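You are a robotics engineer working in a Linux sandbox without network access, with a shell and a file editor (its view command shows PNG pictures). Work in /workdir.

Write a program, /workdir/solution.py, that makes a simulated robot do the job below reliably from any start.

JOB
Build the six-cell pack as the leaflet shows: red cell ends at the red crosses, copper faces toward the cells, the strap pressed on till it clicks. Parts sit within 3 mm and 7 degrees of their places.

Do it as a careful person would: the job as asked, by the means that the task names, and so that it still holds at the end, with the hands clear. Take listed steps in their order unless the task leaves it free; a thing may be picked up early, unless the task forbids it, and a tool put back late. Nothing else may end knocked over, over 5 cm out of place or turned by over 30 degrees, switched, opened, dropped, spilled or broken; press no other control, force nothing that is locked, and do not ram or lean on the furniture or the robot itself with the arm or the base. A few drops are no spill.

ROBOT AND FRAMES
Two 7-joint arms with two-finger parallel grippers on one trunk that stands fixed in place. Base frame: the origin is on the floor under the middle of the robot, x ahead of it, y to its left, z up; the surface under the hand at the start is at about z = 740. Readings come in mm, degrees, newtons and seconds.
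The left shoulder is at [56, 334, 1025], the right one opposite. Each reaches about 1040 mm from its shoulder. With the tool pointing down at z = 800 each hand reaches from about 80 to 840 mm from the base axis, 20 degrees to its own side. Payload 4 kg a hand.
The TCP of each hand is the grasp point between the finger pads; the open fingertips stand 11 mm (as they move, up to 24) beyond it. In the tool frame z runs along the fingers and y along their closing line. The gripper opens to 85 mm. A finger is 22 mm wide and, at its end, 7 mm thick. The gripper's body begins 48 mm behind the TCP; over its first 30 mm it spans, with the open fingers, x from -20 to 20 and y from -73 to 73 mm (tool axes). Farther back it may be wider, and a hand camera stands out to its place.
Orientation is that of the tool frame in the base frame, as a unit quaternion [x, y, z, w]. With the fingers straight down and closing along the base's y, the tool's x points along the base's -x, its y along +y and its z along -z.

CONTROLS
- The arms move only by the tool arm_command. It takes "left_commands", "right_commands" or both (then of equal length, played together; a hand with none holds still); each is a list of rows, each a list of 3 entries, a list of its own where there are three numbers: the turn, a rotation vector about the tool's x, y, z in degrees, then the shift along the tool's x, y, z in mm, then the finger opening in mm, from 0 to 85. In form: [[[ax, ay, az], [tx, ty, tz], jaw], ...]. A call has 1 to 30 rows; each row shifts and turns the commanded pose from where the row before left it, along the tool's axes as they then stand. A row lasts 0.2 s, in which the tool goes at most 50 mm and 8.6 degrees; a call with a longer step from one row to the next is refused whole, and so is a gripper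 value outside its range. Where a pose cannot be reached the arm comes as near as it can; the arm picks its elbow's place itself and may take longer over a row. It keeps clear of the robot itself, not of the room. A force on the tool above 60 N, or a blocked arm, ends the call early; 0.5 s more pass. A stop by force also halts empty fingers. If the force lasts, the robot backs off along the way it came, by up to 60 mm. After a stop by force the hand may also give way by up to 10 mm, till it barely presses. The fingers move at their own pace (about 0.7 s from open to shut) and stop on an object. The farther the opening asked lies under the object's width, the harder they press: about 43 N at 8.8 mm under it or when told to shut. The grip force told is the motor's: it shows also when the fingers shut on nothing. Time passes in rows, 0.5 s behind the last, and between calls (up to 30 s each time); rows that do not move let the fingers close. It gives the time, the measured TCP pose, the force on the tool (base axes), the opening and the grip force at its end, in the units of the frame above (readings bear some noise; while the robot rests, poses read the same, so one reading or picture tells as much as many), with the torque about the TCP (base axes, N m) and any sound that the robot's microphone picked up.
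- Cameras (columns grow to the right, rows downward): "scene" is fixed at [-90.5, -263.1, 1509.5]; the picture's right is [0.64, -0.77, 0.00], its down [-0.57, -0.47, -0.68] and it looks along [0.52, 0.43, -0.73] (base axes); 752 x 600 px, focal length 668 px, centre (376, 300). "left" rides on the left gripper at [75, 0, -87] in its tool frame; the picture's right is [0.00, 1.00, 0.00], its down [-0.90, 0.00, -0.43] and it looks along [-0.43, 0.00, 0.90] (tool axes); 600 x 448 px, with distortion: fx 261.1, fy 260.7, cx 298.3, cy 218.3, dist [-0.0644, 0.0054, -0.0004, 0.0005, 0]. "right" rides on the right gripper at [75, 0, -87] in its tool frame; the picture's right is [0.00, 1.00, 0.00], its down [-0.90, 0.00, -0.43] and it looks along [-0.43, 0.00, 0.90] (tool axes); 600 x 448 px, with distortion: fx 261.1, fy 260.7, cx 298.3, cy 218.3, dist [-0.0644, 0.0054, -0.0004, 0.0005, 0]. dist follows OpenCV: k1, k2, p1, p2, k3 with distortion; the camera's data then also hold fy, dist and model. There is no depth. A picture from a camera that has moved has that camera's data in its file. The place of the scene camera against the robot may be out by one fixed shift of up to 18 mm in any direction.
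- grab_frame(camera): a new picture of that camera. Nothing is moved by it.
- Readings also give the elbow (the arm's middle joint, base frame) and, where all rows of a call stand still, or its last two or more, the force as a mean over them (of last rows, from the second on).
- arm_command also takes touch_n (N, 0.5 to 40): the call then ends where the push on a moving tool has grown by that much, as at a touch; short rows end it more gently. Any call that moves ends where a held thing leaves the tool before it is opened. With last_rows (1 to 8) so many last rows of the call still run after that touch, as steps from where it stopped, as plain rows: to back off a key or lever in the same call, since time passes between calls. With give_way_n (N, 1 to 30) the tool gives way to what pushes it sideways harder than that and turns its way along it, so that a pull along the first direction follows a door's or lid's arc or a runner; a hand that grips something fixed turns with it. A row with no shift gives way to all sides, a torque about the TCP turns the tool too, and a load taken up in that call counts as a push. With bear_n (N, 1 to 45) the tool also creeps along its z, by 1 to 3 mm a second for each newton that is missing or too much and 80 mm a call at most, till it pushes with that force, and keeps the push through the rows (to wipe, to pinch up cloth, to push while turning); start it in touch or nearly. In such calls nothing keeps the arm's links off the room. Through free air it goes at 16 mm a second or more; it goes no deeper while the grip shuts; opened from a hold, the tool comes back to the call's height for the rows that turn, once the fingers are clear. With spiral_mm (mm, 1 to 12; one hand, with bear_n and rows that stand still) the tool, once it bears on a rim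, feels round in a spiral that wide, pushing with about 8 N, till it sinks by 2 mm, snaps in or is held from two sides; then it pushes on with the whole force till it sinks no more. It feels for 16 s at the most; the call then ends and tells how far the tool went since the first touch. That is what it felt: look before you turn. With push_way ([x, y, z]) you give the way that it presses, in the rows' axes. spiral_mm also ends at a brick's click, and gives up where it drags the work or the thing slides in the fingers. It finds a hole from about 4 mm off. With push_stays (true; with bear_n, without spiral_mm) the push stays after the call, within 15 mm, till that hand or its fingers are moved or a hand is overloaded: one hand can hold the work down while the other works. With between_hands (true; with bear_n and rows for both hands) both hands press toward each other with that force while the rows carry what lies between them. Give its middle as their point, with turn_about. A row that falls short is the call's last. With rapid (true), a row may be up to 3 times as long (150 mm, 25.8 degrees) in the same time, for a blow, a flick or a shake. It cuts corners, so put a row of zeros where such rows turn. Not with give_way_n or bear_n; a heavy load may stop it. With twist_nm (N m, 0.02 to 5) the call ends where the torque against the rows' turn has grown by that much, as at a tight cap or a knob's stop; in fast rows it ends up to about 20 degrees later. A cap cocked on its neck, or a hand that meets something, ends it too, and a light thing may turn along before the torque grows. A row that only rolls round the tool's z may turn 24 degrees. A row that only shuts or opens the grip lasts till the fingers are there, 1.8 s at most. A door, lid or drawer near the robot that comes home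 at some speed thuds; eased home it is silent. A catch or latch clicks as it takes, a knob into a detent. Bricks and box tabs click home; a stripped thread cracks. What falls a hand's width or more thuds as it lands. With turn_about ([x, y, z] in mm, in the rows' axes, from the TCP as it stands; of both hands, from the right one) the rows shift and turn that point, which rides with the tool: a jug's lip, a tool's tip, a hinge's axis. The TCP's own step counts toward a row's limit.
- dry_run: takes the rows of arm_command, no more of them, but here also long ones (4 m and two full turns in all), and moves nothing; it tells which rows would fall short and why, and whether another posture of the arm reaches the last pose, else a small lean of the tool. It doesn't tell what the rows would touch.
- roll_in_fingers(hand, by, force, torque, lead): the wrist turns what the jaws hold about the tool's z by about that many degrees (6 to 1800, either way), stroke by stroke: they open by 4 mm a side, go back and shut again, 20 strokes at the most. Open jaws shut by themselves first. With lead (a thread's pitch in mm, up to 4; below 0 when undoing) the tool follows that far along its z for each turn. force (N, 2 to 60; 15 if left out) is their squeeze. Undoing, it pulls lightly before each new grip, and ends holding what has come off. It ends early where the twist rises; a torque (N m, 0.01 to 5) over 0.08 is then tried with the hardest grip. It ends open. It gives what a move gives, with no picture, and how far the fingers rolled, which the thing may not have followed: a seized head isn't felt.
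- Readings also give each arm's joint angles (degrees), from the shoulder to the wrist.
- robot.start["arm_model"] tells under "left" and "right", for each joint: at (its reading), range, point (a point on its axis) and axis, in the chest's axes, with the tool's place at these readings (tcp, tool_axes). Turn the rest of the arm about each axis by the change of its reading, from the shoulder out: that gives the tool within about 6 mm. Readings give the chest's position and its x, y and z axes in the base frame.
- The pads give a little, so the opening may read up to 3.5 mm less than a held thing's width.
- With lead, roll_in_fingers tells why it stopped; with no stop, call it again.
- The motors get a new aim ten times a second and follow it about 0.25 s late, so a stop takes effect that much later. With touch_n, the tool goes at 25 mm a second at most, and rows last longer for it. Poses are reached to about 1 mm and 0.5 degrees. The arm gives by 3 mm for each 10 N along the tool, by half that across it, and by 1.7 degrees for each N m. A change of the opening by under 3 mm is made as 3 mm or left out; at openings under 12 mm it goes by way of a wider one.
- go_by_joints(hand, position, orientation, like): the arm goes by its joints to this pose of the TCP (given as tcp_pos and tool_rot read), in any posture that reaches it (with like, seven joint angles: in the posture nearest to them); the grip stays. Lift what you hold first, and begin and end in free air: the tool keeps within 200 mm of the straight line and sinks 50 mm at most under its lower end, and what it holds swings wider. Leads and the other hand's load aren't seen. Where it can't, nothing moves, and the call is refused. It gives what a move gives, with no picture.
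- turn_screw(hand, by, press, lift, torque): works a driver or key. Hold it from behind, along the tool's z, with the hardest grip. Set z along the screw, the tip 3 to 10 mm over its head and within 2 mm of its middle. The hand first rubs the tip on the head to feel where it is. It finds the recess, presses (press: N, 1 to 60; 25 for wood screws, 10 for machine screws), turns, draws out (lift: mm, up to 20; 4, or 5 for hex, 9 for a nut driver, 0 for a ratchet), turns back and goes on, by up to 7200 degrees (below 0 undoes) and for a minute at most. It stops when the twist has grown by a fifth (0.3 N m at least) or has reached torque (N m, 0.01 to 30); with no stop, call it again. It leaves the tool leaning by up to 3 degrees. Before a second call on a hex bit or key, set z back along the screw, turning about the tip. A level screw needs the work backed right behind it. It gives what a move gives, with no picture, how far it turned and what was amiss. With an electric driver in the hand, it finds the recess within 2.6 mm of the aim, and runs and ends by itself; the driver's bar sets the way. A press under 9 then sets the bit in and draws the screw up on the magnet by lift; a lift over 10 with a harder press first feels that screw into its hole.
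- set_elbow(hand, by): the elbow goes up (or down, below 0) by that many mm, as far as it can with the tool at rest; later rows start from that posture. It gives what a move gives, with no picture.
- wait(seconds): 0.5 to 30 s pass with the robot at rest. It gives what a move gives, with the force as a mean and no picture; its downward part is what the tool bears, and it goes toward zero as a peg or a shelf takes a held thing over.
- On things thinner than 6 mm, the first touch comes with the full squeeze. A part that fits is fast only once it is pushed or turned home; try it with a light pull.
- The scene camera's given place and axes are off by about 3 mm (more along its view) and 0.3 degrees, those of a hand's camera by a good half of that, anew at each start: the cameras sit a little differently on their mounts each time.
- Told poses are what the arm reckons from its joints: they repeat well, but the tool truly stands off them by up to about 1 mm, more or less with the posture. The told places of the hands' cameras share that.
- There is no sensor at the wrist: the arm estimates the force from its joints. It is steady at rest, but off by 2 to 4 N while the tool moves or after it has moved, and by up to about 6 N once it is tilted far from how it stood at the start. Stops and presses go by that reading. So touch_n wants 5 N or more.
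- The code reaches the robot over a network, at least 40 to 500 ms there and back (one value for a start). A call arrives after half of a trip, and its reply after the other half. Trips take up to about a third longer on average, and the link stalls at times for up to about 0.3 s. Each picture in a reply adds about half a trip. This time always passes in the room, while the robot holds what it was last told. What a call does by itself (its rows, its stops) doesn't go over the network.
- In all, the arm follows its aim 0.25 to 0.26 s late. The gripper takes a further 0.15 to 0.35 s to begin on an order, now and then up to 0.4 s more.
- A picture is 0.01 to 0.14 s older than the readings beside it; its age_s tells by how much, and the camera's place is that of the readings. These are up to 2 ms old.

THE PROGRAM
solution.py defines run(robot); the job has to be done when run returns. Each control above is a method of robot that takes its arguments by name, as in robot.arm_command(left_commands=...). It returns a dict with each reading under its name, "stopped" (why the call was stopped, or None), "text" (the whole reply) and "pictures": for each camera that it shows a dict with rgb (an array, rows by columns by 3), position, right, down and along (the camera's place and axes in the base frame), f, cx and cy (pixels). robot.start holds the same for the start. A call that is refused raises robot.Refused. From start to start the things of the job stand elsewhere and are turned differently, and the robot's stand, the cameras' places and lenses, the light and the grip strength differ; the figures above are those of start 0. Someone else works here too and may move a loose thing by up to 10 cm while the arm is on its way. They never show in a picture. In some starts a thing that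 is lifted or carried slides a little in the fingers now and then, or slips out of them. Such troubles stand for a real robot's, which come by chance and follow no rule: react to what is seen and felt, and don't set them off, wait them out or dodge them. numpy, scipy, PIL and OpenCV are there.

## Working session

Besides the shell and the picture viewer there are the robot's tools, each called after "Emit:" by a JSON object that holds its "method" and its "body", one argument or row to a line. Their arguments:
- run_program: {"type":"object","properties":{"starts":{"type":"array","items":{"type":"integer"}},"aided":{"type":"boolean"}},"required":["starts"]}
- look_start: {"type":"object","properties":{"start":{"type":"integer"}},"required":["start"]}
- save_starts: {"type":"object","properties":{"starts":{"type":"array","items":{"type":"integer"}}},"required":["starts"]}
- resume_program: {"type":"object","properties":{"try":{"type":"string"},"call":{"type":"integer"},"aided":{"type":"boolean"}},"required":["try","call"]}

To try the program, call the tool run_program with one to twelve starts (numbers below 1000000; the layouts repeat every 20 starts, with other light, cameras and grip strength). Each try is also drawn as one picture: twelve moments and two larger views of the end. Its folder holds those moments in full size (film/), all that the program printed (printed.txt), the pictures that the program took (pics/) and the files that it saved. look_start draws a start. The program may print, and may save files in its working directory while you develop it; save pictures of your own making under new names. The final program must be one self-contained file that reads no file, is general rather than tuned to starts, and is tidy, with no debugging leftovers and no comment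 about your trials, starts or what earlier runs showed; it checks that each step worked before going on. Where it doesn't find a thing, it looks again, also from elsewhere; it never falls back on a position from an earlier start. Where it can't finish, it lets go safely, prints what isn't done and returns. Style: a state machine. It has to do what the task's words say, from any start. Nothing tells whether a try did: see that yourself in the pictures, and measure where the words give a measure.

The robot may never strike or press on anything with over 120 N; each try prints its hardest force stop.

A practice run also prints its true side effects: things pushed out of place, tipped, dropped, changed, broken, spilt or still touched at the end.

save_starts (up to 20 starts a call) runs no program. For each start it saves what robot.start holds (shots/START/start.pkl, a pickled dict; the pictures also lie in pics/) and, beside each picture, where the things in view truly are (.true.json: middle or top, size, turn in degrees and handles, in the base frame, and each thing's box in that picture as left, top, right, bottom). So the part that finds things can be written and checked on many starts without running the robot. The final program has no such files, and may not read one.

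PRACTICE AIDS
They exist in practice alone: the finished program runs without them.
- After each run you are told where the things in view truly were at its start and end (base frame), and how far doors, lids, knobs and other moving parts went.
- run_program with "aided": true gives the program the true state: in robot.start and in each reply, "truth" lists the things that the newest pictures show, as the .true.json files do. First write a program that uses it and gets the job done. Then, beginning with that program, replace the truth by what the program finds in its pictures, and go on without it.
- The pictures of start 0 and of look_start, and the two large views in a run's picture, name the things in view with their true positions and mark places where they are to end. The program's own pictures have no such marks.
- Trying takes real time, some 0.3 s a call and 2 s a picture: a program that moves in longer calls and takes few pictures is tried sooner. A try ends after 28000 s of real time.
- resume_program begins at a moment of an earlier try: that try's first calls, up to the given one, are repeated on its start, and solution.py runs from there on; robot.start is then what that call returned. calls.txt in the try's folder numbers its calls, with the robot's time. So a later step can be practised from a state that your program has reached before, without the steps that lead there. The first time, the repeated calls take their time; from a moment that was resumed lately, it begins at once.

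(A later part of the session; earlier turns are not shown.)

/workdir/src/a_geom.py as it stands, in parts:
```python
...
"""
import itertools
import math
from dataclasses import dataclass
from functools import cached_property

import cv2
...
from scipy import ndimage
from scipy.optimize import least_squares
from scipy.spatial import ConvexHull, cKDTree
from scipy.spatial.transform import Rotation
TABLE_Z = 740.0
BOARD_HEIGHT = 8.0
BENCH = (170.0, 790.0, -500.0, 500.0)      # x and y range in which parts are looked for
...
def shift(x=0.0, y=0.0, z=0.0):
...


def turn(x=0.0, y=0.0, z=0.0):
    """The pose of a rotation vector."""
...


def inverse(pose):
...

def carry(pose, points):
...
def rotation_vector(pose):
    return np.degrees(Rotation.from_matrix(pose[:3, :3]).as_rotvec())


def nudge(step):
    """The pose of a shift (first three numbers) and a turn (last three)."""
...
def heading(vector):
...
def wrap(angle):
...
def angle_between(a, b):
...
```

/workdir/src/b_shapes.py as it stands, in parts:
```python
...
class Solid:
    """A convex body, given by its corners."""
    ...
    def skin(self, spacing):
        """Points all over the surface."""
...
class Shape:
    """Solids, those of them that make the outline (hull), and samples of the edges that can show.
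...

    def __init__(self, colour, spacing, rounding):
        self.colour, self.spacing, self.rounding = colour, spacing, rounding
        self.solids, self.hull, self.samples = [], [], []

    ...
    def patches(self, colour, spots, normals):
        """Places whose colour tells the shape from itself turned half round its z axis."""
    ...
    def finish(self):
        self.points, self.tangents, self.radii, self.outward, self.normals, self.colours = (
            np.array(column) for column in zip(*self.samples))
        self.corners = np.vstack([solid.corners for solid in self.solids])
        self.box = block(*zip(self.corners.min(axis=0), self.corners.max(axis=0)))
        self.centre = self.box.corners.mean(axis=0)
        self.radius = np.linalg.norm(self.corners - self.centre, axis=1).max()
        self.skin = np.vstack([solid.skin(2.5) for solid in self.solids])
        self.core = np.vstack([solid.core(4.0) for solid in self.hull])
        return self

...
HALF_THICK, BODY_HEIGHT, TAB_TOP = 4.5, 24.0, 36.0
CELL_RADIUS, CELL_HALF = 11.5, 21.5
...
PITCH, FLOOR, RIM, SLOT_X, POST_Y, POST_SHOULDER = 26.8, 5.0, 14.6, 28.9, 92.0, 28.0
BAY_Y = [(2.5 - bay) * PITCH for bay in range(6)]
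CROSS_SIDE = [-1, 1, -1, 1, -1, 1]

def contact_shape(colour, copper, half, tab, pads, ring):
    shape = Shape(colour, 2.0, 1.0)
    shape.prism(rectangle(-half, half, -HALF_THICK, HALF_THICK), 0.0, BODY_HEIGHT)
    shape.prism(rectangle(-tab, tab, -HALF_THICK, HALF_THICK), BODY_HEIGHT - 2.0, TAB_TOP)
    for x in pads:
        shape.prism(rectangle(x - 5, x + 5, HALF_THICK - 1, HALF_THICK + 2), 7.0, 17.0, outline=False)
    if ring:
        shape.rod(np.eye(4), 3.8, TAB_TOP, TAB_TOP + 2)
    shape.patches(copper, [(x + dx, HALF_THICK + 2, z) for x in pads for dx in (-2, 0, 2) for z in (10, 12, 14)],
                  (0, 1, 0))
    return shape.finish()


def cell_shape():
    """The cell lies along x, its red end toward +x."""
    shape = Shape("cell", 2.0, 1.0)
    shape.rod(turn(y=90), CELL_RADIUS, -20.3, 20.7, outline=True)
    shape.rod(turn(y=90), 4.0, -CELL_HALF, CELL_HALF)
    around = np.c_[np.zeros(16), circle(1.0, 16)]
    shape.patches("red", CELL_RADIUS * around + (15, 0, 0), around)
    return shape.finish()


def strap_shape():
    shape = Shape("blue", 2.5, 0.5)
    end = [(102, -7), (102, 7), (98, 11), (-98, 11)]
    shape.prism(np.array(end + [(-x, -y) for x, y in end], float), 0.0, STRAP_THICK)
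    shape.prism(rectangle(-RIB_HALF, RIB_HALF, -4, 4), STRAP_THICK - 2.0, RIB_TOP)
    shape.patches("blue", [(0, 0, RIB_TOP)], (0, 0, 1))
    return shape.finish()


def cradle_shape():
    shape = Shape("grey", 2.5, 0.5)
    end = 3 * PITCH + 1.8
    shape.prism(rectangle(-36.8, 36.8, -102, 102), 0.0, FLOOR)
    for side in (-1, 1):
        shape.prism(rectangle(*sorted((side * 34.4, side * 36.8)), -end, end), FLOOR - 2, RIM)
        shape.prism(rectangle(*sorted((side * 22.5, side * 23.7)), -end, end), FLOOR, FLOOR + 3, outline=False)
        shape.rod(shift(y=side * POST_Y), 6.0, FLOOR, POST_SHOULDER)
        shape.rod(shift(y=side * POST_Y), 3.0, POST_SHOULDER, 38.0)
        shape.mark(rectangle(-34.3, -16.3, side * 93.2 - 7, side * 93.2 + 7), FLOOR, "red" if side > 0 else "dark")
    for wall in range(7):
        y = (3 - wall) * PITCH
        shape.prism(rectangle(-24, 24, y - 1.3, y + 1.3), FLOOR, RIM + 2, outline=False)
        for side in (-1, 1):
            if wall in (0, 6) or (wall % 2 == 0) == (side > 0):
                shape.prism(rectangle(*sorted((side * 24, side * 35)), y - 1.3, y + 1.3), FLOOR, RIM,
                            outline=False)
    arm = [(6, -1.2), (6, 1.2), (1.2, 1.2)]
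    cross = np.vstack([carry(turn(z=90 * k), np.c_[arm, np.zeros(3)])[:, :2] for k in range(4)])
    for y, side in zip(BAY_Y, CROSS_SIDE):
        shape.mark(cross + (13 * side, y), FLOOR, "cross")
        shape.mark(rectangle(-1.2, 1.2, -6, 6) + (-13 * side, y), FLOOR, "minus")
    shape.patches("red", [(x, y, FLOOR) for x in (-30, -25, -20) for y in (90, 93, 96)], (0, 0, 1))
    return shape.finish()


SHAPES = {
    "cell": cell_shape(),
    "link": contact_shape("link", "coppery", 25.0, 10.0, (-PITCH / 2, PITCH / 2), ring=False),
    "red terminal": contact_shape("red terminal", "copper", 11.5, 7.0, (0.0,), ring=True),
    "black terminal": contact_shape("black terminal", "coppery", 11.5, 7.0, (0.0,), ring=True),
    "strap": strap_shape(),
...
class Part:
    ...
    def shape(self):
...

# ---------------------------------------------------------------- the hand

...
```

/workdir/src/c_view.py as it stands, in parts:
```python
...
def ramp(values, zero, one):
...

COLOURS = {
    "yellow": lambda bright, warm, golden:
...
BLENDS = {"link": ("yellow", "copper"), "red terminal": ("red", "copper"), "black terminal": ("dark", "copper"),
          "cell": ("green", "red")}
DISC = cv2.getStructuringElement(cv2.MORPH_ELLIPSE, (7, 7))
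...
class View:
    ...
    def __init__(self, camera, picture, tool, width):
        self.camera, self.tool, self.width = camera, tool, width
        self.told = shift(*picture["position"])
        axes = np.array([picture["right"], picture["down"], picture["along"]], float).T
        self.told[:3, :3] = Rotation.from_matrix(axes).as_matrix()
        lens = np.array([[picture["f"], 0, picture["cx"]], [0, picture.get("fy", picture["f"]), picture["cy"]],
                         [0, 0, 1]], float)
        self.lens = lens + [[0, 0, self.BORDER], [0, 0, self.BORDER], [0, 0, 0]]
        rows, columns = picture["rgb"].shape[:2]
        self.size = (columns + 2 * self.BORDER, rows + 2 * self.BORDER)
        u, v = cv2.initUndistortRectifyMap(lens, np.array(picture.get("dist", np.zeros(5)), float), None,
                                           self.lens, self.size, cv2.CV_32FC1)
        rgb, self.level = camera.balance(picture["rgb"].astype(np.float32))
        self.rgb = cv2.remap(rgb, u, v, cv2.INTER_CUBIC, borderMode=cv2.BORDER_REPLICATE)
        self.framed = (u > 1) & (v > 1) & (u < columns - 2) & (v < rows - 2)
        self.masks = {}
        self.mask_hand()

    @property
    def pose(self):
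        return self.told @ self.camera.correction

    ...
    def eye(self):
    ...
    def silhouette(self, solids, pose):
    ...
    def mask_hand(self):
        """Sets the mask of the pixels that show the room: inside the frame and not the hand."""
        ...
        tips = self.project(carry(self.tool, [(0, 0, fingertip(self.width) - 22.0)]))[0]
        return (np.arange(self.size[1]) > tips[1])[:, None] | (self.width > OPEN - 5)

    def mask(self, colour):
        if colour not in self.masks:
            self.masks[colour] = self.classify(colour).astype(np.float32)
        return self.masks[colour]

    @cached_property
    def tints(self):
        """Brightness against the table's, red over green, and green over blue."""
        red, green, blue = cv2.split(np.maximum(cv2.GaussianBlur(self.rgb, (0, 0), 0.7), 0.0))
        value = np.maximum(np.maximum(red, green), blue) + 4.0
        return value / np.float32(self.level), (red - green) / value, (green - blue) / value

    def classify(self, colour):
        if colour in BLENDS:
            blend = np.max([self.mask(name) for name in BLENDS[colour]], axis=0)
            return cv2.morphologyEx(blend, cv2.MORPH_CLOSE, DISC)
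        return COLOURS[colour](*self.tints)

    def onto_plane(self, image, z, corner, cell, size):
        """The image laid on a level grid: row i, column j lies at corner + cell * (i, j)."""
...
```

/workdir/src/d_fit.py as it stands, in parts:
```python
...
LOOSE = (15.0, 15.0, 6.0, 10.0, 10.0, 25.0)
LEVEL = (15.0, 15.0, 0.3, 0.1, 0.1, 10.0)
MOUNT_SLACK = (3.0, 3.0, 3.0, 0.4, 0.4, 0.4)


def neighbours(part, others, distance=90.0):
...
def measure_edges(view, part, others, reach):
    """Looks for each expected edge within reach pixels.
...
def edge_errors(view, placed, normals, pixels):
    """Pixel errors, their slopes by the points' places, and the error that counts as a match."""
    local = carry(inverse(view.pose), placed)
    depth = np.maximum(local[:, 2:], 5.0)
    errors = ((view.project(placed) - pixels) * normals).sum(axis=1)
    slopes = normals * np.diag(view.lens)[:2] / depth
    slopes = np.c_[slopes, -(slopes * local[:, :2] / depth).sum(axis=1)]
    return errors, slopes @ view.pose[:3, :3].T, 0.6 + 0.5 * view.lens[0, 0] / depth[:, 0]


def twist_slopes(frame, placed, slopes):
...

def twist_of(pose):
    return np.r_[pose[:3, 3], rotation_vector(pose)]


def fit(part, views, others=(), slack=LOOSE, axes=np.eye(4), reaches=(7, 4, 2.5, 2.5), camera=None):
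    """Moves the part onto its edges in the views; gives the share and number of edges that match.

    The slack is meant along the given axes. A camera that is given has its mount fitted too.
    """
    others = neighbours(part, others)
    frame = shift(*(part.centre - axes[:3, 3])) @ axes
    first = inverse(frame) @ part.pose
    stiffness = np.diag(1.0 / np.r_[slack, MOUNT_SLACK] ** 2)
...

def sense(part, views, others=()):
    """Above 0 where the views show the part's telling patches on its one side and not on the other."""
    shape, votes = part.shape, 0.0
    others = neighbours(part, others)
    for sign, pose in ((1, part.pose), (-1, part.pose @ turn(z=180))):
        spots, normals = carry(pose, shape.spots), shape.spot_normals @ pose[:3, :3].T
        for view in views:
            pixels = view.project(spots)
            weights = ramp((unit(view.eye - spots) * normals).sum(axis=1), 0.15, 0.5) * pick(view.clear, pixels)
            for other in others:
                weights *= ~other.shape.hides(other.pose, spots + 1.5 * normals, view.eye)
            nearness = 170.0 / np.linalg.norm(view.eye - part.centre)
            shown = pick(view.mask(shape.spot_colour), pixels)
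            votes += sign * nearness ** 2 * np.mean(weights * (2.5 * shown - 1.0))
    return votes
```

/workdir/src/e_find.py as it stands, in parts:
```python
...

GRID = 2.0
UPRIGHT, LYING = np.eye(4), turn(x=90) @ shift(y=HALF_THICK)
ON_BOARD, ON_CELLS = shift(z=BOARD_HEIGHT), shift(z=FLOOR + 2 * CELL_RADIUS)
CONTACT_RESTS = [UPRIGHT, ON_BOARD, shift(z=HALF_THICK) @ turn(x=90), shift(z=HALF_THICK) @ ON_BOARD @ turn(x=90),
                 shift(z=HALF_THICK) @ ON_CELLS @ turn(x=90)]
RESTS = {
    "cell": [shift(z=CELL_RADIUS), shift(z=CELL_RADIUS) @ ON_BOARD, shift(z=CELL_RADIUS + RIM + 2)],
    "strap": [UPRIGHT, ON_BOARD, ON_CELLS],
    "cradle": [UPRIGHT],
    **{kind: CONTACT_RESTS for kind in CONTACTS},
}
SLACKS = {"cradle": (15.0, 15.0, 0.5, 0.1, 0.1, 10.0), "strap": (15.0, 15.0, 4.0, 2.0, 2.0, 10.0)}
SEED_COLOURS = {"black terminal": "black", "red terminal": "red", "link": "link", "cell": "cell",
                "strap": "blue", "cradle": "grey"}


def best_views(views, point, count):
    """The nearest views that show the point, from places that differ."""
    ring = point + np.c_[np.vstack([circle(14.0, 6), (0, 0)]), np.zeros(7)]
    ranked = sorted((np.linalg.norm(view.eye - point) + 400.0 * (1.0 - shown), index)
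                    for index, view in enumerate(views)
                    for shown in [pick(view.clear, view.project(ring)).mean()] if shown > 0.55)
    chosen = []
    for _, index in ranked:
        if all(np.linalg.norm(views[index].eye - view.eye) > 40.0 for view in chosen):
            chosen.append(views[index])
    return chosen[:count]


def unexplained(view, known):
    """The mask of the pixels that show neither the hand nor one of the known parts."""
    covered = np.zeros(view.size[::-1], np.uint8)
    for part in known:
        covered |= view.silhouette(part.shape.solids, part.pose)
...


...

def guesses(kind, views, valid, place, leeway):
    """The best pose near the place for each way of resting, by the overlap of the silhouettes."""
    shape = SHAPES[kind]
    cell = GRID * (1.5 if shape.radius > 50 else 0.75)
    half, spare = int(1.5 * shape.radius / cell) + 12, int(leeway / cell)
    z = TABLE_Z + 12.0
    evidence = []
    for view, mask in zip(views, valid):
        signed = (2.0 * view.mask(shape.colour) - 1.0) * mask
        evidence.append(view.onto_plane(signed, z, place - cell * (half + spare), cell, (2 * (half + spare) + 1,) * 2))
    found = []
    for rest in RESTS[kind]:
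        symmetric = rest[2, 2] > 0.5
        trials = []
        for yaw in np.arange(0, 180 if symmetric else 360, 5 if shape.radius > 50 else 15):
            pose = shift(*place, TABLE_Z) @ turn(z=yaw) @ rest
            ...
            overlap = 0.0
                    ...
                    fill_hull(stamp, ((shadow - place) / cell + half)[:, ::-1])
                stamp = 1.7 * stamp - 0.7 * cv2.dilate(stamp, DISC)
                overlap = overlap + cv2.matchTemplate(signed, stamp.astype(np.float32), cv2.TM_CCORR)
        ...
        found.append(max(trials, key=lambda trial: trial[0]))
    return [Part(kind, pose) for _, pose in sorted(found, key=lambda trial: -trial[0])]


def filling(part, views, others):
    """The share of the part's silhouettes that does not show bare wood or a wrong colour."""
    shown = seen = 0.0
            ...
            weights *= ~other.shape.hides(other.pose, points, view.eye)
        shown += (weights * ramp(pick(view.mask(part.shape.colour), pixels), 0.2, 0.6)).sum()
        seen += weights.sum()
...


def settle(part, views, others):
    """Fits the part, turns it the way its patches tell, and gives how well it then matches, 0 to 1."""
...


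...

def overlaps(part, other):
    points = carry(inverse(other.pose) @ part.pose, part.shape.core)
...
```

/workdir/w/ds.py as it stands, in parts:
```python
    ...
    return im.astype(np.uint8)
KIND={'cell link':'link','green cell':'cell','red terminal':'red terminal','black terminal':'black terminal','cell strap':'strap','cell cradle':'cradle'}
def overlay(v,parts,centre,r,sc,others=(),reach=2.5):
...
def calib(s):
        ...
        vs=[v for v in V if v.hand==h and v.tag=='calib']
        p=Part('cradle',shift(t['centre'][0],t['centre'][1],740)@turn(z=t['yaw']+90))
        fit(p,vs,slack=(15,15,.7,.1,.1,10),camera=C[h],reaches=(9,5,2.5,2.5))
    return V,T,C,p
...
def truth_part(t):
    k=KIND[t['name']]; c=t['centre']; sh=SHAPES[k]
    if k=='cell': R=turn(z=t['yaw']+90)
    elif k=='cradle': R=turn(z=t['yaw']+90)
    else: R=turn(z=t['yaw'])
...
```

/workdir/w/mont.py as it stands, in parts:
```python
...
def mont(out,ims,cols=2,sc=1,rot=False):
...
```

```bash
cd /workdir && python - <<'E'
s=open('/workdir/src/b_shapes.py').read()
s=s.replace('''    def __init__(self, colour, spacing, rounding):
        self.colour, self.spacing, self.rounding = colour, spacing, rounding
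''','''    def __init__(self, name, colour, spacing, rounding):
        self.name, self.colour, self.spacing, self.rounding = name, colour, spacing, rounding
''')
s=s.replace('''        self.skin = np.vstack([solid.skin(2.5) for solid in self.solids])
''','')
s=s.replace('def contact_shape(colour, copper,','def contact_shape(name, copper,').replace('shape = Shape(colour, 2.0, 1.0)','shape = Shape(name, name, 2.0, 1.0)')
s=s.replace('Shape("cell", 2.0','Shape("cell", "cell", 2.0').replace('Shape("blue", 2.5','Shape("strap", "blue", 2.5').replace('Shape("grey", 2.5','Shape("cradle", "grey", 2.5')
s=s.replace('''def cradle_shape():
''','''def cradle_shape(filled=()):
    """The cradle, with the parts of the filled seats as bodies that hide its edges."""
''')
s=s.replace('''    shape.patches("red", [(x, y, FLOOR)''','''    for seat in filled:
        shape.solids += [Solid(carry(seat.pose, solid.corners)) for solid in seat.shape.solids]
    shape.patches("red", [(x, y, FLOOR)''')
a=s.index('SHAPES = {'); b=s.index('# ---------------------------------------------------------------- the hand')
s=s[:a]+'''CELL, STRAP = cell_shape(), strap_shape()
LINK = contact_shape("link", "coppery", 25.0, 10.0, (-PITCH / 2, PITCH / 2), ring=False)
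RED_TERMINAL = contact_shape("red terminal", "copper", 11.5, 7.0, (0.0,), ring=True)
BLACK_TERMINAL = contact_shape("black terminal", "coppery", 11.5, 7.0, (0.0,), ring=True)
CONTACTS = (LINK, RED_TERMINAL, BLACK_TERMINAL)


@dataclass(eq=False)
class Part:
    shape: Shape
    pose: np.ndarray

    @property
    def centre(self):
        return carry(self.pose, self.shape.centre)


def slot(shape, side, y):
    return Part(shape, shift(side * SLOT_X, y, FLOOR) @ turn(z=90 * side))


# The parts' places in the cradle's frame, in the leaflet's order.
SEATS = ([Part(CELL, shift(0, y, FLOOR + CELL_RADIUS) @ turn(z=90 - 90 * side)) for y, side in zip(BAY_Y, CROSS_SIDE)]
         + [slot(LINK, 1, k * PITCH) for k in (0, 2, -2)] + [slot(LINK, -1, k * PITCH) for k in (1, -1)]
         + [slot(BLACK_TERMINAL, -1, BAY_Y[-1]), slot(RED_TERMINAL, -1, BAY_Y[0]),
            Part(STRAP, shift(z=POST_SHOULDER) @ turn(z=90))])


'''+s[b:]
open('/workdir/src/b_shapes.py','w').write(s)

s=open('/workdir/src/c_view.py').read()
s=s.replace('''          "cell": ("green", "red")}''','''          "cell": ("green", "red"), "pack": ("grey", "green", "red", "yellow", "copper", "black")}''')
s=s.replace('''        self.masks = {}
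''','''        self.masks, self.wobble = {}, np.eye(4)
''').replace("return self.told @ self.camera.correction","return self.told @ self.camera.correction @ self.wobble")
s=s.replace('''        self.mask_hand()

''','''        red, green, blue = cv2.split(np.maximum(cv2.GaussianBlur(self.rgb, (0, 0), 0.7), 0.0))
        value = np.maximum(np.maximum(red, green), blue) + 4.0
        self.tints = value / np.float32(self.level), (red - green) / value, (green - blue) / value
        self.mask_hand()

''')
a=s.index('    @cached_property'); b=s.index('    def classify')
s=s[:a]+s[b:]
s=s.replace('COLOURS = {','# Soft masks from the brightness against the table\'s, red over green (warm) and green over blue (golden).\nCOLOURS = {')
open('/workdir/src/c_view.py','w').write(s)
s=open('/workdir/src/a_geom.py').read()
s=s.replace('from functools import cached_property\n','from functools import lru_cache\n').replace('import itertools\n','import copy\nimport itertools\n').replace('from scipy.optimize import least_squares\n','').replace('ConvexHull, cKDTree','ConvexHull')
open('/workdir/src/a_geom.py','w').write(s)

s=open('/workdir/src/d_fit.py').read()
s=s.replace('''MOUNT_SLACK = (3.0, 3.0, 3.0, 0.4, 0.4, 0.4)
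''','''MOUNT_SLACK = (1.8, 1.8, 2.5, 0.35, 0.2, 0.2)
# How far one view may truly stand off its told place.
FIXED, STEADY, SHAKY = (0.01,) * 6, (0.4, 0.4, 0.4, 0.08, 0.08, 0.12), (1.5, 1.5, 1.5, 0.25, 0.25, 0.25)
''')
a=s.index('def fit('); b=s.index('def sense')
s=s[:a]+'''def fit(part, views, others=(), slack=LOOSE, axes=np.eye(4), wobble=FIXED, reaches=(7, 4, 2.5, 2.5), camera=None):
    """Moves the part onto its edges in the views; gives the share and number of edges that match.

    The slack is meant along the given axes. Each view's wobble is fitted along, and so is the
    mount of a camera that is given.
    """
    others = neighbours(part, others)
    frame = shift(*(part.centre - axes[:3, 3])) @ axes
    first = inverse(frame) @ part.pose
    stiffness = np.diag(1.0 / np.r_[slack, MOUNT_SLACK, np.tile(wobble, len(views))] ** 2)
    for reach in reaches:
        edges = [measure_edges(view, part, others, reach) for view in views]
        for _ in range(3):
            moved = part.pose @ inverse(first)
            offsets = [inverse(frame) @ moved, camera.correction if camera else np.eye(4)]
            matrix = stiffness.copy()
            pull = stiffness @ np.concatenate([twist_of(pose) for pose in offsets + [view.wobble for view in views]])
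            matched = expected = 0
            for index, (view, (points, normals, pixels, found)) in enumerate(zip(views, edges), 2):
                placed = carry(part.pose, points)
                errors, slopes, allowed = edge_errors(view, placed, normals, pixels)
                rows = np.zeros((len(points), len(pull)))
                rows[:, :6] = twist_slopes(moved, placed, slopes)
                rows[:, 6 * index:6 * index + 6] = -twist_slopes(view.pose, placed, slopes)
                rows[:, 6:12] = rows[:, 6 * index:6 * index + 6] * (view.camera is camera)
                weights = found / (1.0 + (errors / (0.25 * reach * allowed)) ** 2) / allowed ** 2
                matrix += rows.T @ (rows * weights[:, None])
                pull += rows.T @ (errors * weights)
                matched += np.sum(found & (np.abs(errors) < allowed))
                expected += len(found)
            steps = [nudge(step) for step in -np.linalg.solve(matrix, pull).reshape(-1, 6)]
            part.pose = moved @ steps[0] @ first
            if camera:
                camera.correction = camera.correction @ steps[1]
            for view, step in zip(views, steps[2:]):
                view.wobble = view.wobble @ step
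    return matched / max(expected, 1), int(matched)


def copies(views):
    """Stand-ins for the views, so that a fit's wobble does not stay with them."""
    return [copy.copy(view) for view in views]


'''+s[b:]
s=s.replace("0.6 + 0.5 * view.lens[0, 0] / depth[:, 0]","0.5 + 0.4 * view.lens[0, 0] / depth[:, 0]")
s=s.replace('''def twist_of(pose):
    return np.r_[pose[:3, 3], rotation_vector(pose)]


''','')
open('/workdir/src/d_fit.py','w').write(s)
s=open('/workdir/src/a_geom.py').read()
s=s.replace('''    return np.degrees(Rotation.from_matrix(pose[:3, :3]).as_rotvec())
''','''    sines = np.array([pose[2, 1] - pose[1, 2], pose[0, 2] - pose[2, 0], pose[1, 0] - pose[0, 1]]) / 2
    angle = math.atan2(np.linalg.norm(sines), (np.trace(pose[:3, :3]) - 1) / 2)
    if angle > 3.0:
        return np.degrees(Rotation.from_matrix(pose[:3, :3]).as_rotvec())
    return np.degrees(sines) / np.sinc(angle / math.pi)


def twist_of(pose):
    return np.concatenate([pose[:3, 3], rotation_vector(pose)])
''')
open('/workdir/src/a_geom.py','w').write(s)
E
cat > src/f_room.py <<'E'
# ---------------------------------------------------------------- what stands on the bench

class Bench:
    """Maps of the table: what is no bare wood and how high it may be, the boards, the leaflets."""

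    AREA, CELL = (100.0, 940.0, -720.0, 720.0), 3.0
    LEVELS = np.r_[2.0:62.0:4.0, 62.0:170.0:8.0]
    LEAFLET_SLOPE, LEAFLET_TOP = 2.15, 280.0

    def __init__(self):
        self.corner = np.array(self.AREA[::2])
        self.size = tuple(int((high - low) / self.CELL) for low, high in (self.AREA[:2], self.AREA[2:]))
        self.free = np.zeros((len(self.LEVELS),) + self.size, bool)
        self.sums = {name: np.zeros(self.size, np.float32) for name in ("grey", "seen", "brown", "wood")}

    def lay(self, view, image, height):
        return view.onto_plane(image, TABLE_Z + height, self.corner, self.CELL, self.size)

    def learn(self, view, known):
        """Space is free of strange things where the view sees wood, or a known part, through it."""
        covered = cv2.dilate(coverage(view, known), DISC) > 0
        wood = (view.mask("wood") > 0.5) | (view.rgb[..., 1] > 245) & (view.tints[2] > 0.06)
        through = cv2.erode(((wood | covered) * view.clear).astype(np.uint8), np.ones((3, 3), np.uint8))
        for free, height in zip(self.free, self.LEVELS):
            if TABLE_Z + height < view.eye[2] - 50.0:
                free |= self.lay(view, 255 * through, height) > 250
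        bare = view.clear * ~covered
        inner = cv2.erode((bare * wood).astype(np.float32), np.ones((5, 5), np.uint8))
        for name, image, height in (("seen", bare, 0.0), ("grey", bare * view.mask("grey"), 0.0),
                                    ("wood", inner, BOARD_HEIGHT), ("brown", inner * view.mask("brown"), BOARD_HEIGHT)):
            self.sums[name] += self.lay(view, image, height)

    def seen_wood(self):
        return self.sums["wood"] > 0.5

    def boards(self):
        weight = cv2.GaussianBlur(self.sums["wood"], (0, 0), 1.3)
        brown = cv2.GaussianBlur(self.sums["brown"], (0, 0), 1.3) > 0.45 * weight + 0.02
        return cv2.morphologyEx(brown.astype(np.uint8), cv2.MORPH_OPEN, np.ones((5, 5), np.uint8)) > 0

    def leaflet_depth(self):
        """How far each place lies behind the foot of a leaflet; below 0 in front of them all."""
        paper = ~self.free[0] & (self.sums["grey"] > 0.5 * self.sums["seen"] + 0.2)
        labels, _ = ndimage.label(ndimage.binary_opening(paper, np.ones((2, 2))))
        feet = np.full(self.size[1], self.size[0])
        for label, (rows, columns) in enumerate(ndimage.find_objects(labels), 1):
            sheet = labels[rows, columns] == label
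            if sheet.shape[1] * self.CELL > 110.0 and sheet.shape[0] * self.CELL > 85.0:
                feet[columns] = np.minimum(feet[columns], rows.start + sheet.argmax(axis=0))
        feet = ndimage.minimum_filter1d(feet, int(50.0 / self.CELL))
        return (np.arange(self.size[0])[:, None] - feet) * self.CELL

    def heights(self):
        """An upper bound for the height of everything but the known parts."""
        tops = np.r_[0.0, self.LEVELS[1:], self.LEAFLET_TOP]
        lowest_free = np.concatenate([self.free, np.ones((1,) + self.size, bool)]).argmax(axis=0)
        heights = cv2.morphologyEx(tops[lowest_free].astype(np.float32), cv2.MORPH_OPEN, np.ones((2, 2), np.uint8))
        depth = self.leaflet_depth() + 2 * self.CELL
        sloped = np.minimum(self.LEAFLET_SLOPE * depth, self.LEAFLET_TOP)
        heights = np.where((depth > 0) & (heights > 0), sloped, heights)
        return np.maximum(heights, BOARD_HEIGHT * self.boards()).astype(np.float32)

    def cells(self, points):
        return np.clip(np.round((points[..., :2] - self.corner) / self.CELL), 0, np.array(self.size) - 1).astype(int)


E
python - <<'E'
s=open('/workdir/src/e_find.py').read()
a=s.index('GRID = 2.0'); b=s.index('def best_views')
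s=s[:a]+'''GRID = 2.0


def rests(shape):
    """The ways a part can rest: on the table, on a board, or on the cells."""
    supports = [np.eye(4), shift(z=BOARD_HEIGHT), shift(z=FLOOR + 2 * CELL_RADIUS)]
    if shape in CONTACTS:
        return supports[:2] + [support @ shift(z=HALF_THICK) @ turn(x=90) for support in supports]
    if shape is CELL:
        return [support @ shift(z=CELL_RADIUS) for support in supports]
    return supports if shape is STRAP else supports[:1]


def body_colour(shape):
    return "pack" if shape.name == "cradle" else shape.colour


'''+s[b:]
a=s.index('def unexplained'); b=s.index('def guesses')
s=s[:a]+'''def coverage(view, parts):
    covered = np.zeros(view.size[::-1], np.uint8)
    for part in parts:
        covered |= view.silhouette(part.shape.solids, part.pose)
    return covered


def unexplained(view, known):
    """The mask of the pixels that show neither the hand nor one of the known parts."""
    return view.clear * (cv2.dilate(coverage(view, known), np.ones((3, 3), np.uint8)) == 0)


def seeds(shape, valid, area, thorough):
    """Places where all views show the shape's colour a little above the table, over a fitting area."""
    corner = (area[0], area[2])
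    size = (int((area[1] - area[0]) / GRID), int((area[3] - area[2]) / GRID))
    coloured = {view: view.mask(body_colour(shape)) * mask for view, mask in valid.items()}
    agreed = np.zeros(size, np.float32)
    for height in (6.0, 13.0, 20.0, 32.0):
        shown, seen = (sum(view.onto_plane(image, TABLE_Z + height, corner, GRID, size) for view, image in images.items())
                       for images in (coloured, valid))
        agreed = np.maximum(agreed, cv2.blur(shown / (seen + 0.25), (3, 3)))
    labels, _ = ndimage.label(agreed > 0.62)
    thin, middle, long = np.sort(np.ptp(shape.corners, axis=0))
    places = []
    for label, window in enumerate(ndimage.find_objects(labels), 1):
        cells = (np.argwhere(labels[window] == label) + (window[0].start, window[1].start)) * GRID + corner
        if not 0.3 * thin * long < len(cells) * GRID ** 2 < (9.0 if thorough else 2.5) * middle * long:
            continue
        while len(cells) * GRID ** 2 > 0.2 * thin * long:
            places.append(cells[np.linalg.norm(cells - cells.mean(axis=0), axis=1).argmin()])
            cells = cells[np.linalg.norm(cells - places[-1], axis=1) > 1.2 * shape.radius]
    return places


'''+s[b:]
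s=s.replace('def guesses(kind, views, valid, place, leeway):','def guesses(shape, views, valid, place):').replace('''    shape = SHAPES[kind]
    cell = GRID * (1.5 if shape.radius > 50 else 0.75)
    half, spare = int(1.5 * shape.radius / cell) + 12, int(leeway / cell)
''','''    large = shape.radius > 50
    cell = 4.0 if large else GRID
    half, spare = int(1.2 * shape.radius / cell) + 8, int(min(0.9 * shape.radius, 60.0) / cell)
''').replace("view.mask(shape.colour) - 1.0","view.mask(body_colour(shape)) - 1.0").replace("RESTS[kind]","rests(shape)").replace("5 if shape.radius > 50 else 15","6 if large else 18").replace("Part(kind, pose) for _","Part(shape, pose) for _").replace("view.mask(part.shape.colour), pixels), 0.2","view.mask(body_colour(part.shape)), pixels), 0.2")
s=s.replace("cv2.dilate(stamp, DISC)","cv2.dilate(stamp, np.ones((5, 5), np.uint8))")
a=s.index('def settle'); b=s.index('def overlaps')
s=s[:a]+'''def settle(part, views, others, wobble):
    """Fits the part, turns it the way its patches tell, and gives how well it then matches, 0 to 1."""
    views = copies(views)
    slack = {"cradle": LEVEL, "strap": (15.0, 15.0, 3.0, 2.0, 2.0, 10.0)}.get(part.shape.name, LOOSE)
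    share, _ = fit(part, views, others, slack, wobble=wobble, reaches=(7, 4))
    if share < 0.2:
        return 0.0
    if sense(part, views, others) < 0:
        part.pose = part.pose @ turn(z=180)
    share, count = fit(part, views, others, slack, wobble=wobble, reaches=(4, 2.5, 2.5))
    if part.shape is CELL:
        part.pose = level_cell(part.pose)
    lowest = carry(part.pose, part.shape.corners)[:, 2].min() - TABLE_Z
    return share * filling(part, views, others) * ramp(count, 10, 40) * ramp(lowest, -8.0, -4.0)


def level_cell(pose):
    """The cell's pose, rolled so that its z axis points up."""
    return pose @ turn(x=-math.degrees(math.atan2(pose[2, 1], pose[2, 2])))


def find(shape, views, known, area=BENCH, thorough=False, allowed=lambda place: True):
    """Parts of this shape that the views show besides the known ones, each with its match; best first."""
    valid = {view: unexplained(view, known) for view in views}
    found = []
    for place in filter(allowed, seeds(shape, valid, area, thorough)):
        near = best_views(views, np.r_[place, TABLE_Z + 12.0], 3)
        fresh = [part for _, part in found]
        if len(near) < 2 or any(np.linalg.norm(part.centre[:2] - place) < 10.0 for part in fresh):
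            continue
        masks = [valid[view] * unexplained(view, fresh) for view in near]
        match, best = 0.0, None
        for part in guesses(shape, near, masks, place)[:2]:
            if match < 0.85 and filling(part, near, known + fresh) > 0.6:
                match, best = max((match, best), (settle(part, near, known + fresh, SHAKY), part), key=lambda t: t[0])
        if match > 0.3 and not any(overlaps(best, other) for other in known + fresh):
            found.append((match, best))
    return sorted(found, key=lambda trial: -trial[0])


'''+s[b:]
open('/workdir/src/e_find.py','w').write(s)
s=open('/workdir/w/ds.py').read()
s=s.replace("KIND={'cell link':'link','green cell':'cell','red terminal':'red terminal','black terminal':'black terminal','cell strap':'strap','cell cradle':'cradle'}","CRADLE=cradle_shape()\nKIND={'cell link':LINK,'green cell':CELL,'red terminal':RED_TERMINAL,'black terminal':BLACK_TERMINAL,'cell strap':STRAP,'cell cradle':CRADLE}")
s=s.replace("Part('cradle',","Part(CRADLE,").replace("fit(p,vs,slack=(15,15,.7,.1,.1,10),camera","fit(p,copies(vs),slack=(15,15,.7,.1,.1,10),wobble=STEADY,camera").replace("sh=SHAPES[k]","sh=k").replace("k=='cell'","k is CELL").replace("k=='cradle'","k is CRADLE")
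open('/workdir/w/ds.py','w').write(s)
E
bash build.sh; cd w; cat > t6.py <<'E'
from ds import *
import time,sys
np.set_printoptions(suppress=True,precision=1,linewidth=150); ims=[]
for s in [int(a) for a in sys.argv[1:]]:
    V,T,C,cr=calib(s); S=[v for v in V if v.tag=='survey']; known=[]
    B=Bench()
    for v in S: B.learn(v,[])
    D=B.leaflet_depth(); ok=lambda p:D[tuple(B.cells(p))]<0 or B.free[0][tuple(B.cells(p-[40,0]))]
    for sh in (CELL,CRADLE,STRAP,LINK,RED_TERMINAL,BLACK_TERMINAL):
        kind=sh.name
        t0=time.time(); F=find(sh,S,known,allowed=ok); dt=time.time()-t0
        tr=[t for t in T if KIND.get(t['name']) is sh]; out=[]; hit=0
        for m,p in F:
            t=min(tr,key=lambda t:np.linalg.norm(p.centre-t['centre'])); d=np.linalg.norm(p.centre-t['centre'])
            if d<12:
                hit+=1; known.append(p); e=wrap(heading(p.pose[:3,0])-t['yaw']-(90 if kind in('cell','cradle') else 0))
                tl=angle_between(p.pose[:3,2],[0,0,1])-(t['tilt'] if kind!='cell' else 0)
                out.append('%.2f'%m+(' d%.1f'%d if d>3 else '')+(' y%.0f'%e if abs(e)>4 and not(kind=='strap' and abs(e)>176) else '')+(' t%.0f(%d)'%(tl,t['tilt']) if abs(tl)>4 and kind!='cell' else ''))
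            elif m>.55: out.append('F%.2f%s'%(m,p.centre.astype(int)))
        print(s,kind,'%.1fs'%dt,'' if hit==len(tr) else 'MISSING',' | '.join(out))
    B=Bench(); t0=time.time()
    for v in S: B.learn(v,known)
    H=B.heights(); print(time.time()-t0)
    im=cv2.applyColorMap(np.clip(np.sqrt(H/280)*255,0,255).astype(np.uint8),cv2.COLORMAP_TURBO)
    for p in known:
        for so in p.shape.hull: cv2.polylines(im,[cv2.convexHull(B.cells(carry(p.pose,so.corners))[:,::-1].astype(np.int32))],True,(255,255,255))
    ims.append(im[::-1,::-1].copy())
mont('m.png',ims,3,1.35)
E
python t6.py 6 12 7 2 5 8 13 17 18
```

```text
6 cell 0.8s  0.89 d7.3 | 0.86 d6.9 | 0.86 d6.7 | 0.85 d7.3 | 0.79 d6.7 | 0.77 d5.1
6 cradle 1.3s  0.42
6 strap 0.5s  1.00 d4.3
6 link 1.6s  0.91 d3.4 | 0.89 d5.0 | 0.87 d4.5 | 0.54 d6.0 | 0.48 d4.5
6 red terminal 0.7s  0.96 d3.2
6 black terminal 1.4s  0.92
0.26484179496765137
12 cell 0.8s  0.97 | 0.95 | 0.93 d3.5 | 0.92 d3.2 | 0.91 d4.2 | 0.88
12 cradle 0.8s  0.66
12 strap 1.0s  1.00 | F0.62[ 744 -251  752]
12 link 1.7s  0.93 d3.0 | 0.93 d3.3 | 0.84 d4.9 | 0.75 d5.1 | 0.54 d5.2
12 red terminal 1.5s  0.92
12 black terminal 0.9s  0.70 d3.7 | F0.58[365 311 778]
0.25015783309936523
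7 cell 0.9s  0.95 d4.3 | 0.94 d4.5 | 0.94 | 0.93 d3.7 | 0.92 d4.1 | 0.88 d3.1
7 cradle 0.9s  0.63
7 strap 0.5s  1.00
7 link 1.5s  0.95 d4.5 | 0.94 | 0.90 d4.9 | 0.80 d4.0 | 0.73 d4.4
7 red terminal 1.3s  0.99 | F0.76[613 396 775]
7 black terminal 0.8s  0.77 d3.0
0.28627705574035645
2 cell 1.1s  0.91 d6.4 | 0.90 | 0.90 d3.1 | 0.87 | 0.87 d4.7 | 0.81 d6.5
2 cradle 2.1s  0.89
2 strap 0.7s  0.97 d9.1 t11(0)
2 link 1.5s  0.96 | 0.86 d3.9 | 0.85 d4.1 | 0.78 d4.8 | 0.54 d6.0
2 red terminal 0.9s  0.96 d4.5
2 black terminal 0.9s  0.75 d3.8
0.2870206832885742
5 cell 0.8s  0.93 d6.1 | 0.86 d6.7 | 0.86 d5.8 | 0.84 d6.2 | 0.83 d8.5 | 0.81 d6.0
5 cradle 2.8s  0.54
5 strap 0.5s  1.00 d4.1 t4(0)
5 link 1.5s  0.94 | 0.93 d9.1 | 0.92 d4.7 | 0.59 d4.9 | 0.40 d6.7
5 red terminal 1.0s  0.97 | F0.60[759  14 772]
5 black terminal 1.9s  0.87 d5.8
0.48131728172302246
8 cell 0.8s  0.95 | 0.95 d3.4 | 0.92 | 0.90 | 0.89 | 0.88
8 cradle 1.2s  0.59
8 strap 0.5s  0.99 d3.2
8 link 1.6s  0.98 | 0.97 d3.3 | 0.95 d3.5 | 0.77 | 0.72 d5.6
8 red terminal 1.4s  0.85
8 black terminal 1.0s  0.81 d3.5
0.2720320224761963
13 cell 1.0s  0.88 d3.5 | 0.87 | 0.87 | 0.86 d3.3 | 0.83 d5.0 | 0.81 d3.3
13 cradle 2.0s  0.90
13 strap 0.5s  1.00 d4.4
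13 link 1.7s MISSING 0.96 d3.6 | 0.94 d3.3 | 0.63 d5.0 | 0.42 d7.2
13 red terminal 0.8s  0.97
13 black terminal 1.1s  0.62
0.3158726692199707
17 cell 0.8s  0.95 | 0.93 | 0.92 | 0.92 | 0.91 | 0.89
17 cradle 0.9s  0.68
17 strap 0.7s  1.00
17 link 1.4s MISSING 0.94 | 0.94 d5.3 | 0.85 | 0.79 d3.7
17 red terminal 1.3s  0.92
17 black terminal 0.9s  F0.56[367 311 770] | 0.35 d6.7
0.25870490074157715
18 cell 0.9s  0.90 | 0.86 | 0.86 | 0.85 | 0.84 d5.0 | 0.81 d4.9
18 cradle 2.2s  0.92
18 strap 0.5s  0.99 d4.1
18 link 1.5s MISSING 0.99 | 0.99 d4.1 | 0.85 d3.5
18 red terminal 0.9s  0.72
18 black terminal 0.9s  0.84 d3.2
0.31737232208251953
```

View /workdir/w/m.png

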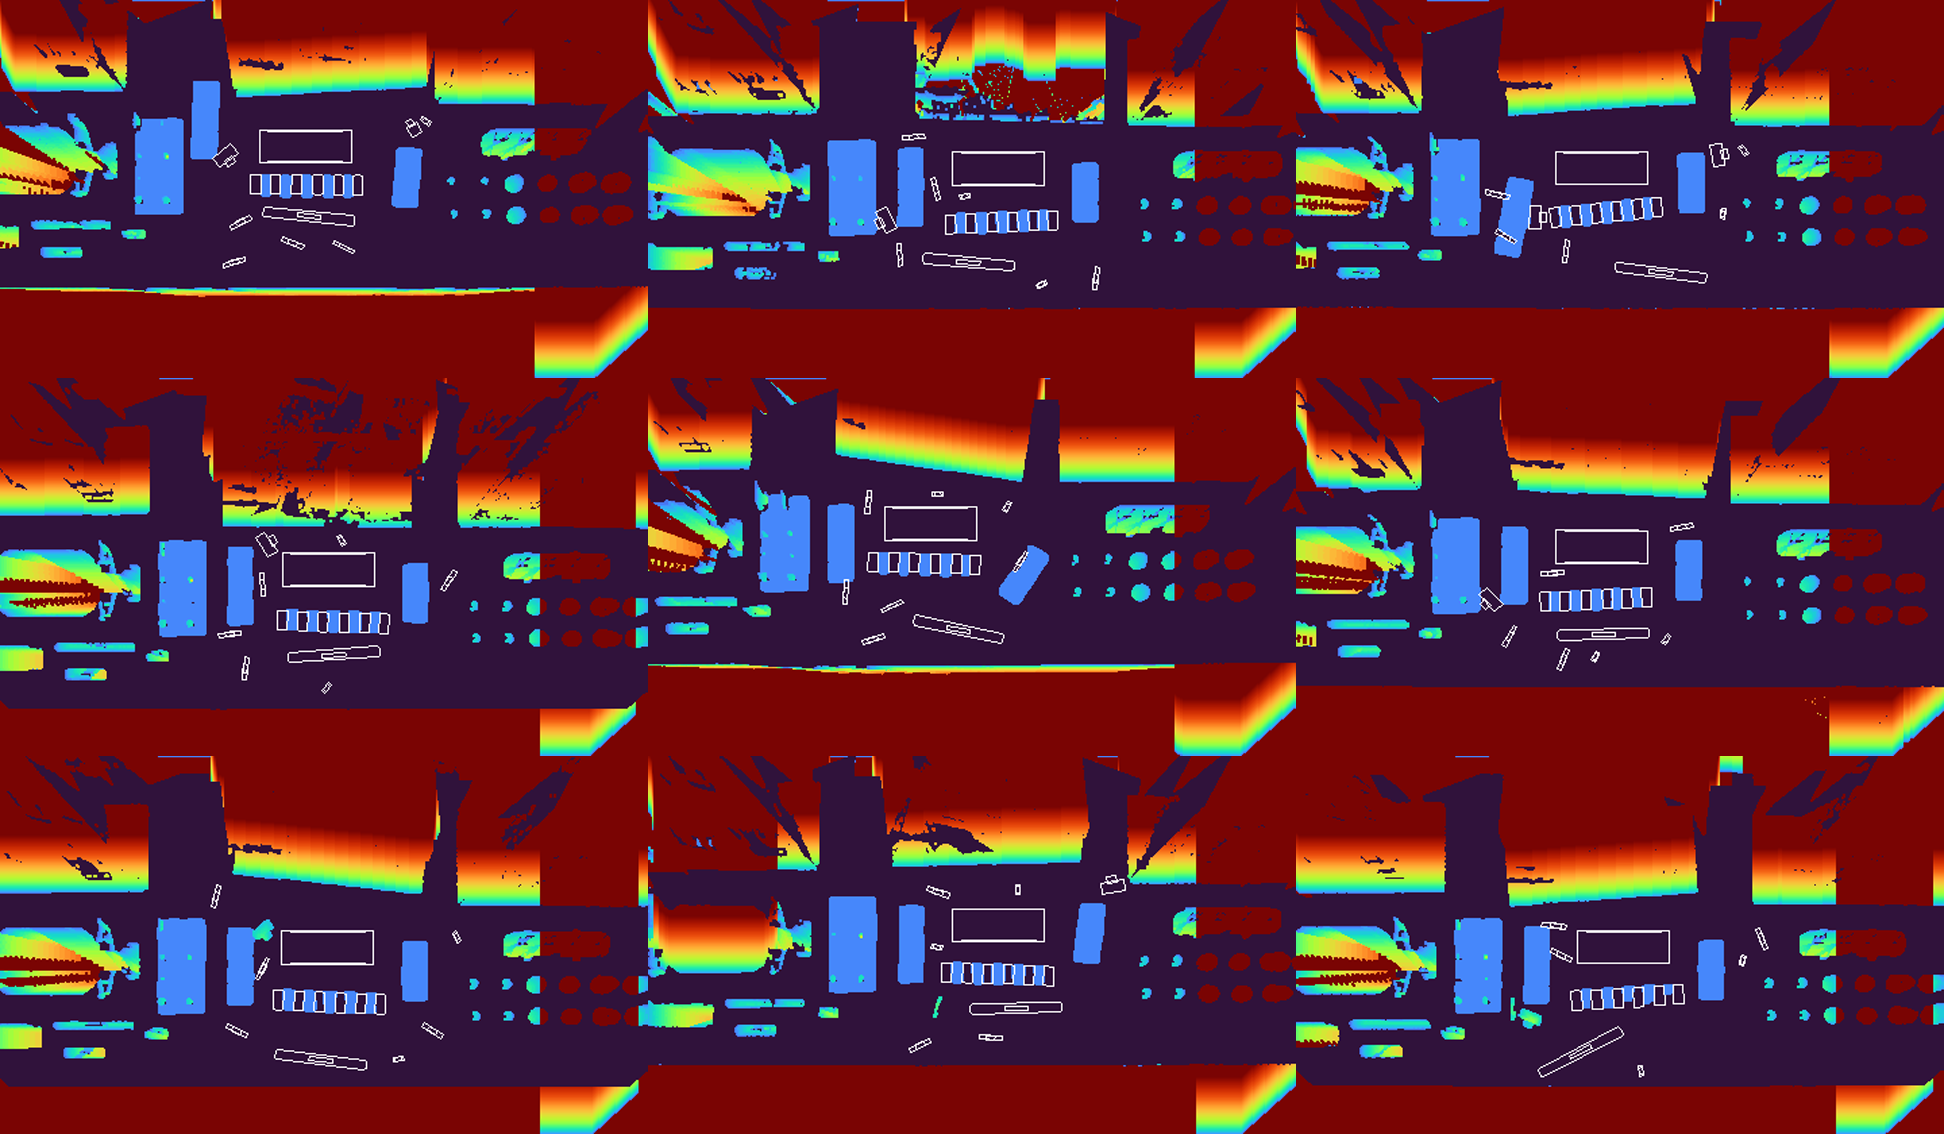

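```bash
cd /workdir/w; cat > t7.py <<'E'
from ds import *
import S
np.set_printoptions(suppress=True,precision=1,linewidth=150); ims=[]
for s,sh,c in ((18,LINK,(349,196)),(18,LINK,(558,144)),(13,LINK,(543,128)),(17,LINK,(379,71)),(17,BLACK_TERMINAL,(639,-101)),(12,LINK,(447,194))):
    V,T,C,cr=calib(s); Sv=[v for v in V if v.tag=='survey']
    near=best_views(Sv,np.r_[c,752.],3); G=guesses(sh,near,[v.clear for v in near],np.array(c,float))
    p=G[0]; print(s,p.centre,filling(p,near,[]))
    ims+=[overlay(v,[p],p.centre,32,5,reach=4) for v in near]
    near=copies(near); q=fit(p,near,wobble=SHAKY); print(q,p.centre,filling(p,near,[]),sense(p,near))
    ims+=[overlay(v,[p],p.centre,32,5) for v in near]
mont('m.png',ims,6)
E
python t7.py
```

```text
18 [351.  196.  745.5] 0.94773734
(np.float64(0.8424657534246576), 246) [352.3 196.5 739.6] 0.9963616 -0.6923129310327045
18 [560. 144. 766.] 0.9257185
(np.float64(0.8434782608695652), 194) [560.5 144.1 761.7] 0.9891521 0.43626655271916076
13 [545.  128.  745.5] 0.9644502
(np.float64(0.7859922178988327), 202) [545.5 127.1 741.3] 0.9977086 -0.686944576589219
17 [375.  71. 758.] 0.93460387
(np.float64(0.861878453038674), 156) [377.7  70.3 753.6] 0.97571164 0.04462106060510629
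17 [ 637. -105.  759.] 0.8009809
(np.float64(0.7769784172661871), 108) [ 640.8 -103.2  755.3] 0.8551701 -0.15861222157893262
12 [447.  194.  753.5] 0.8228326
(np.float64(0.8793103448275862), 255) [446.9 194.3 745.5] 0.85805154 0.22078471998216248
```

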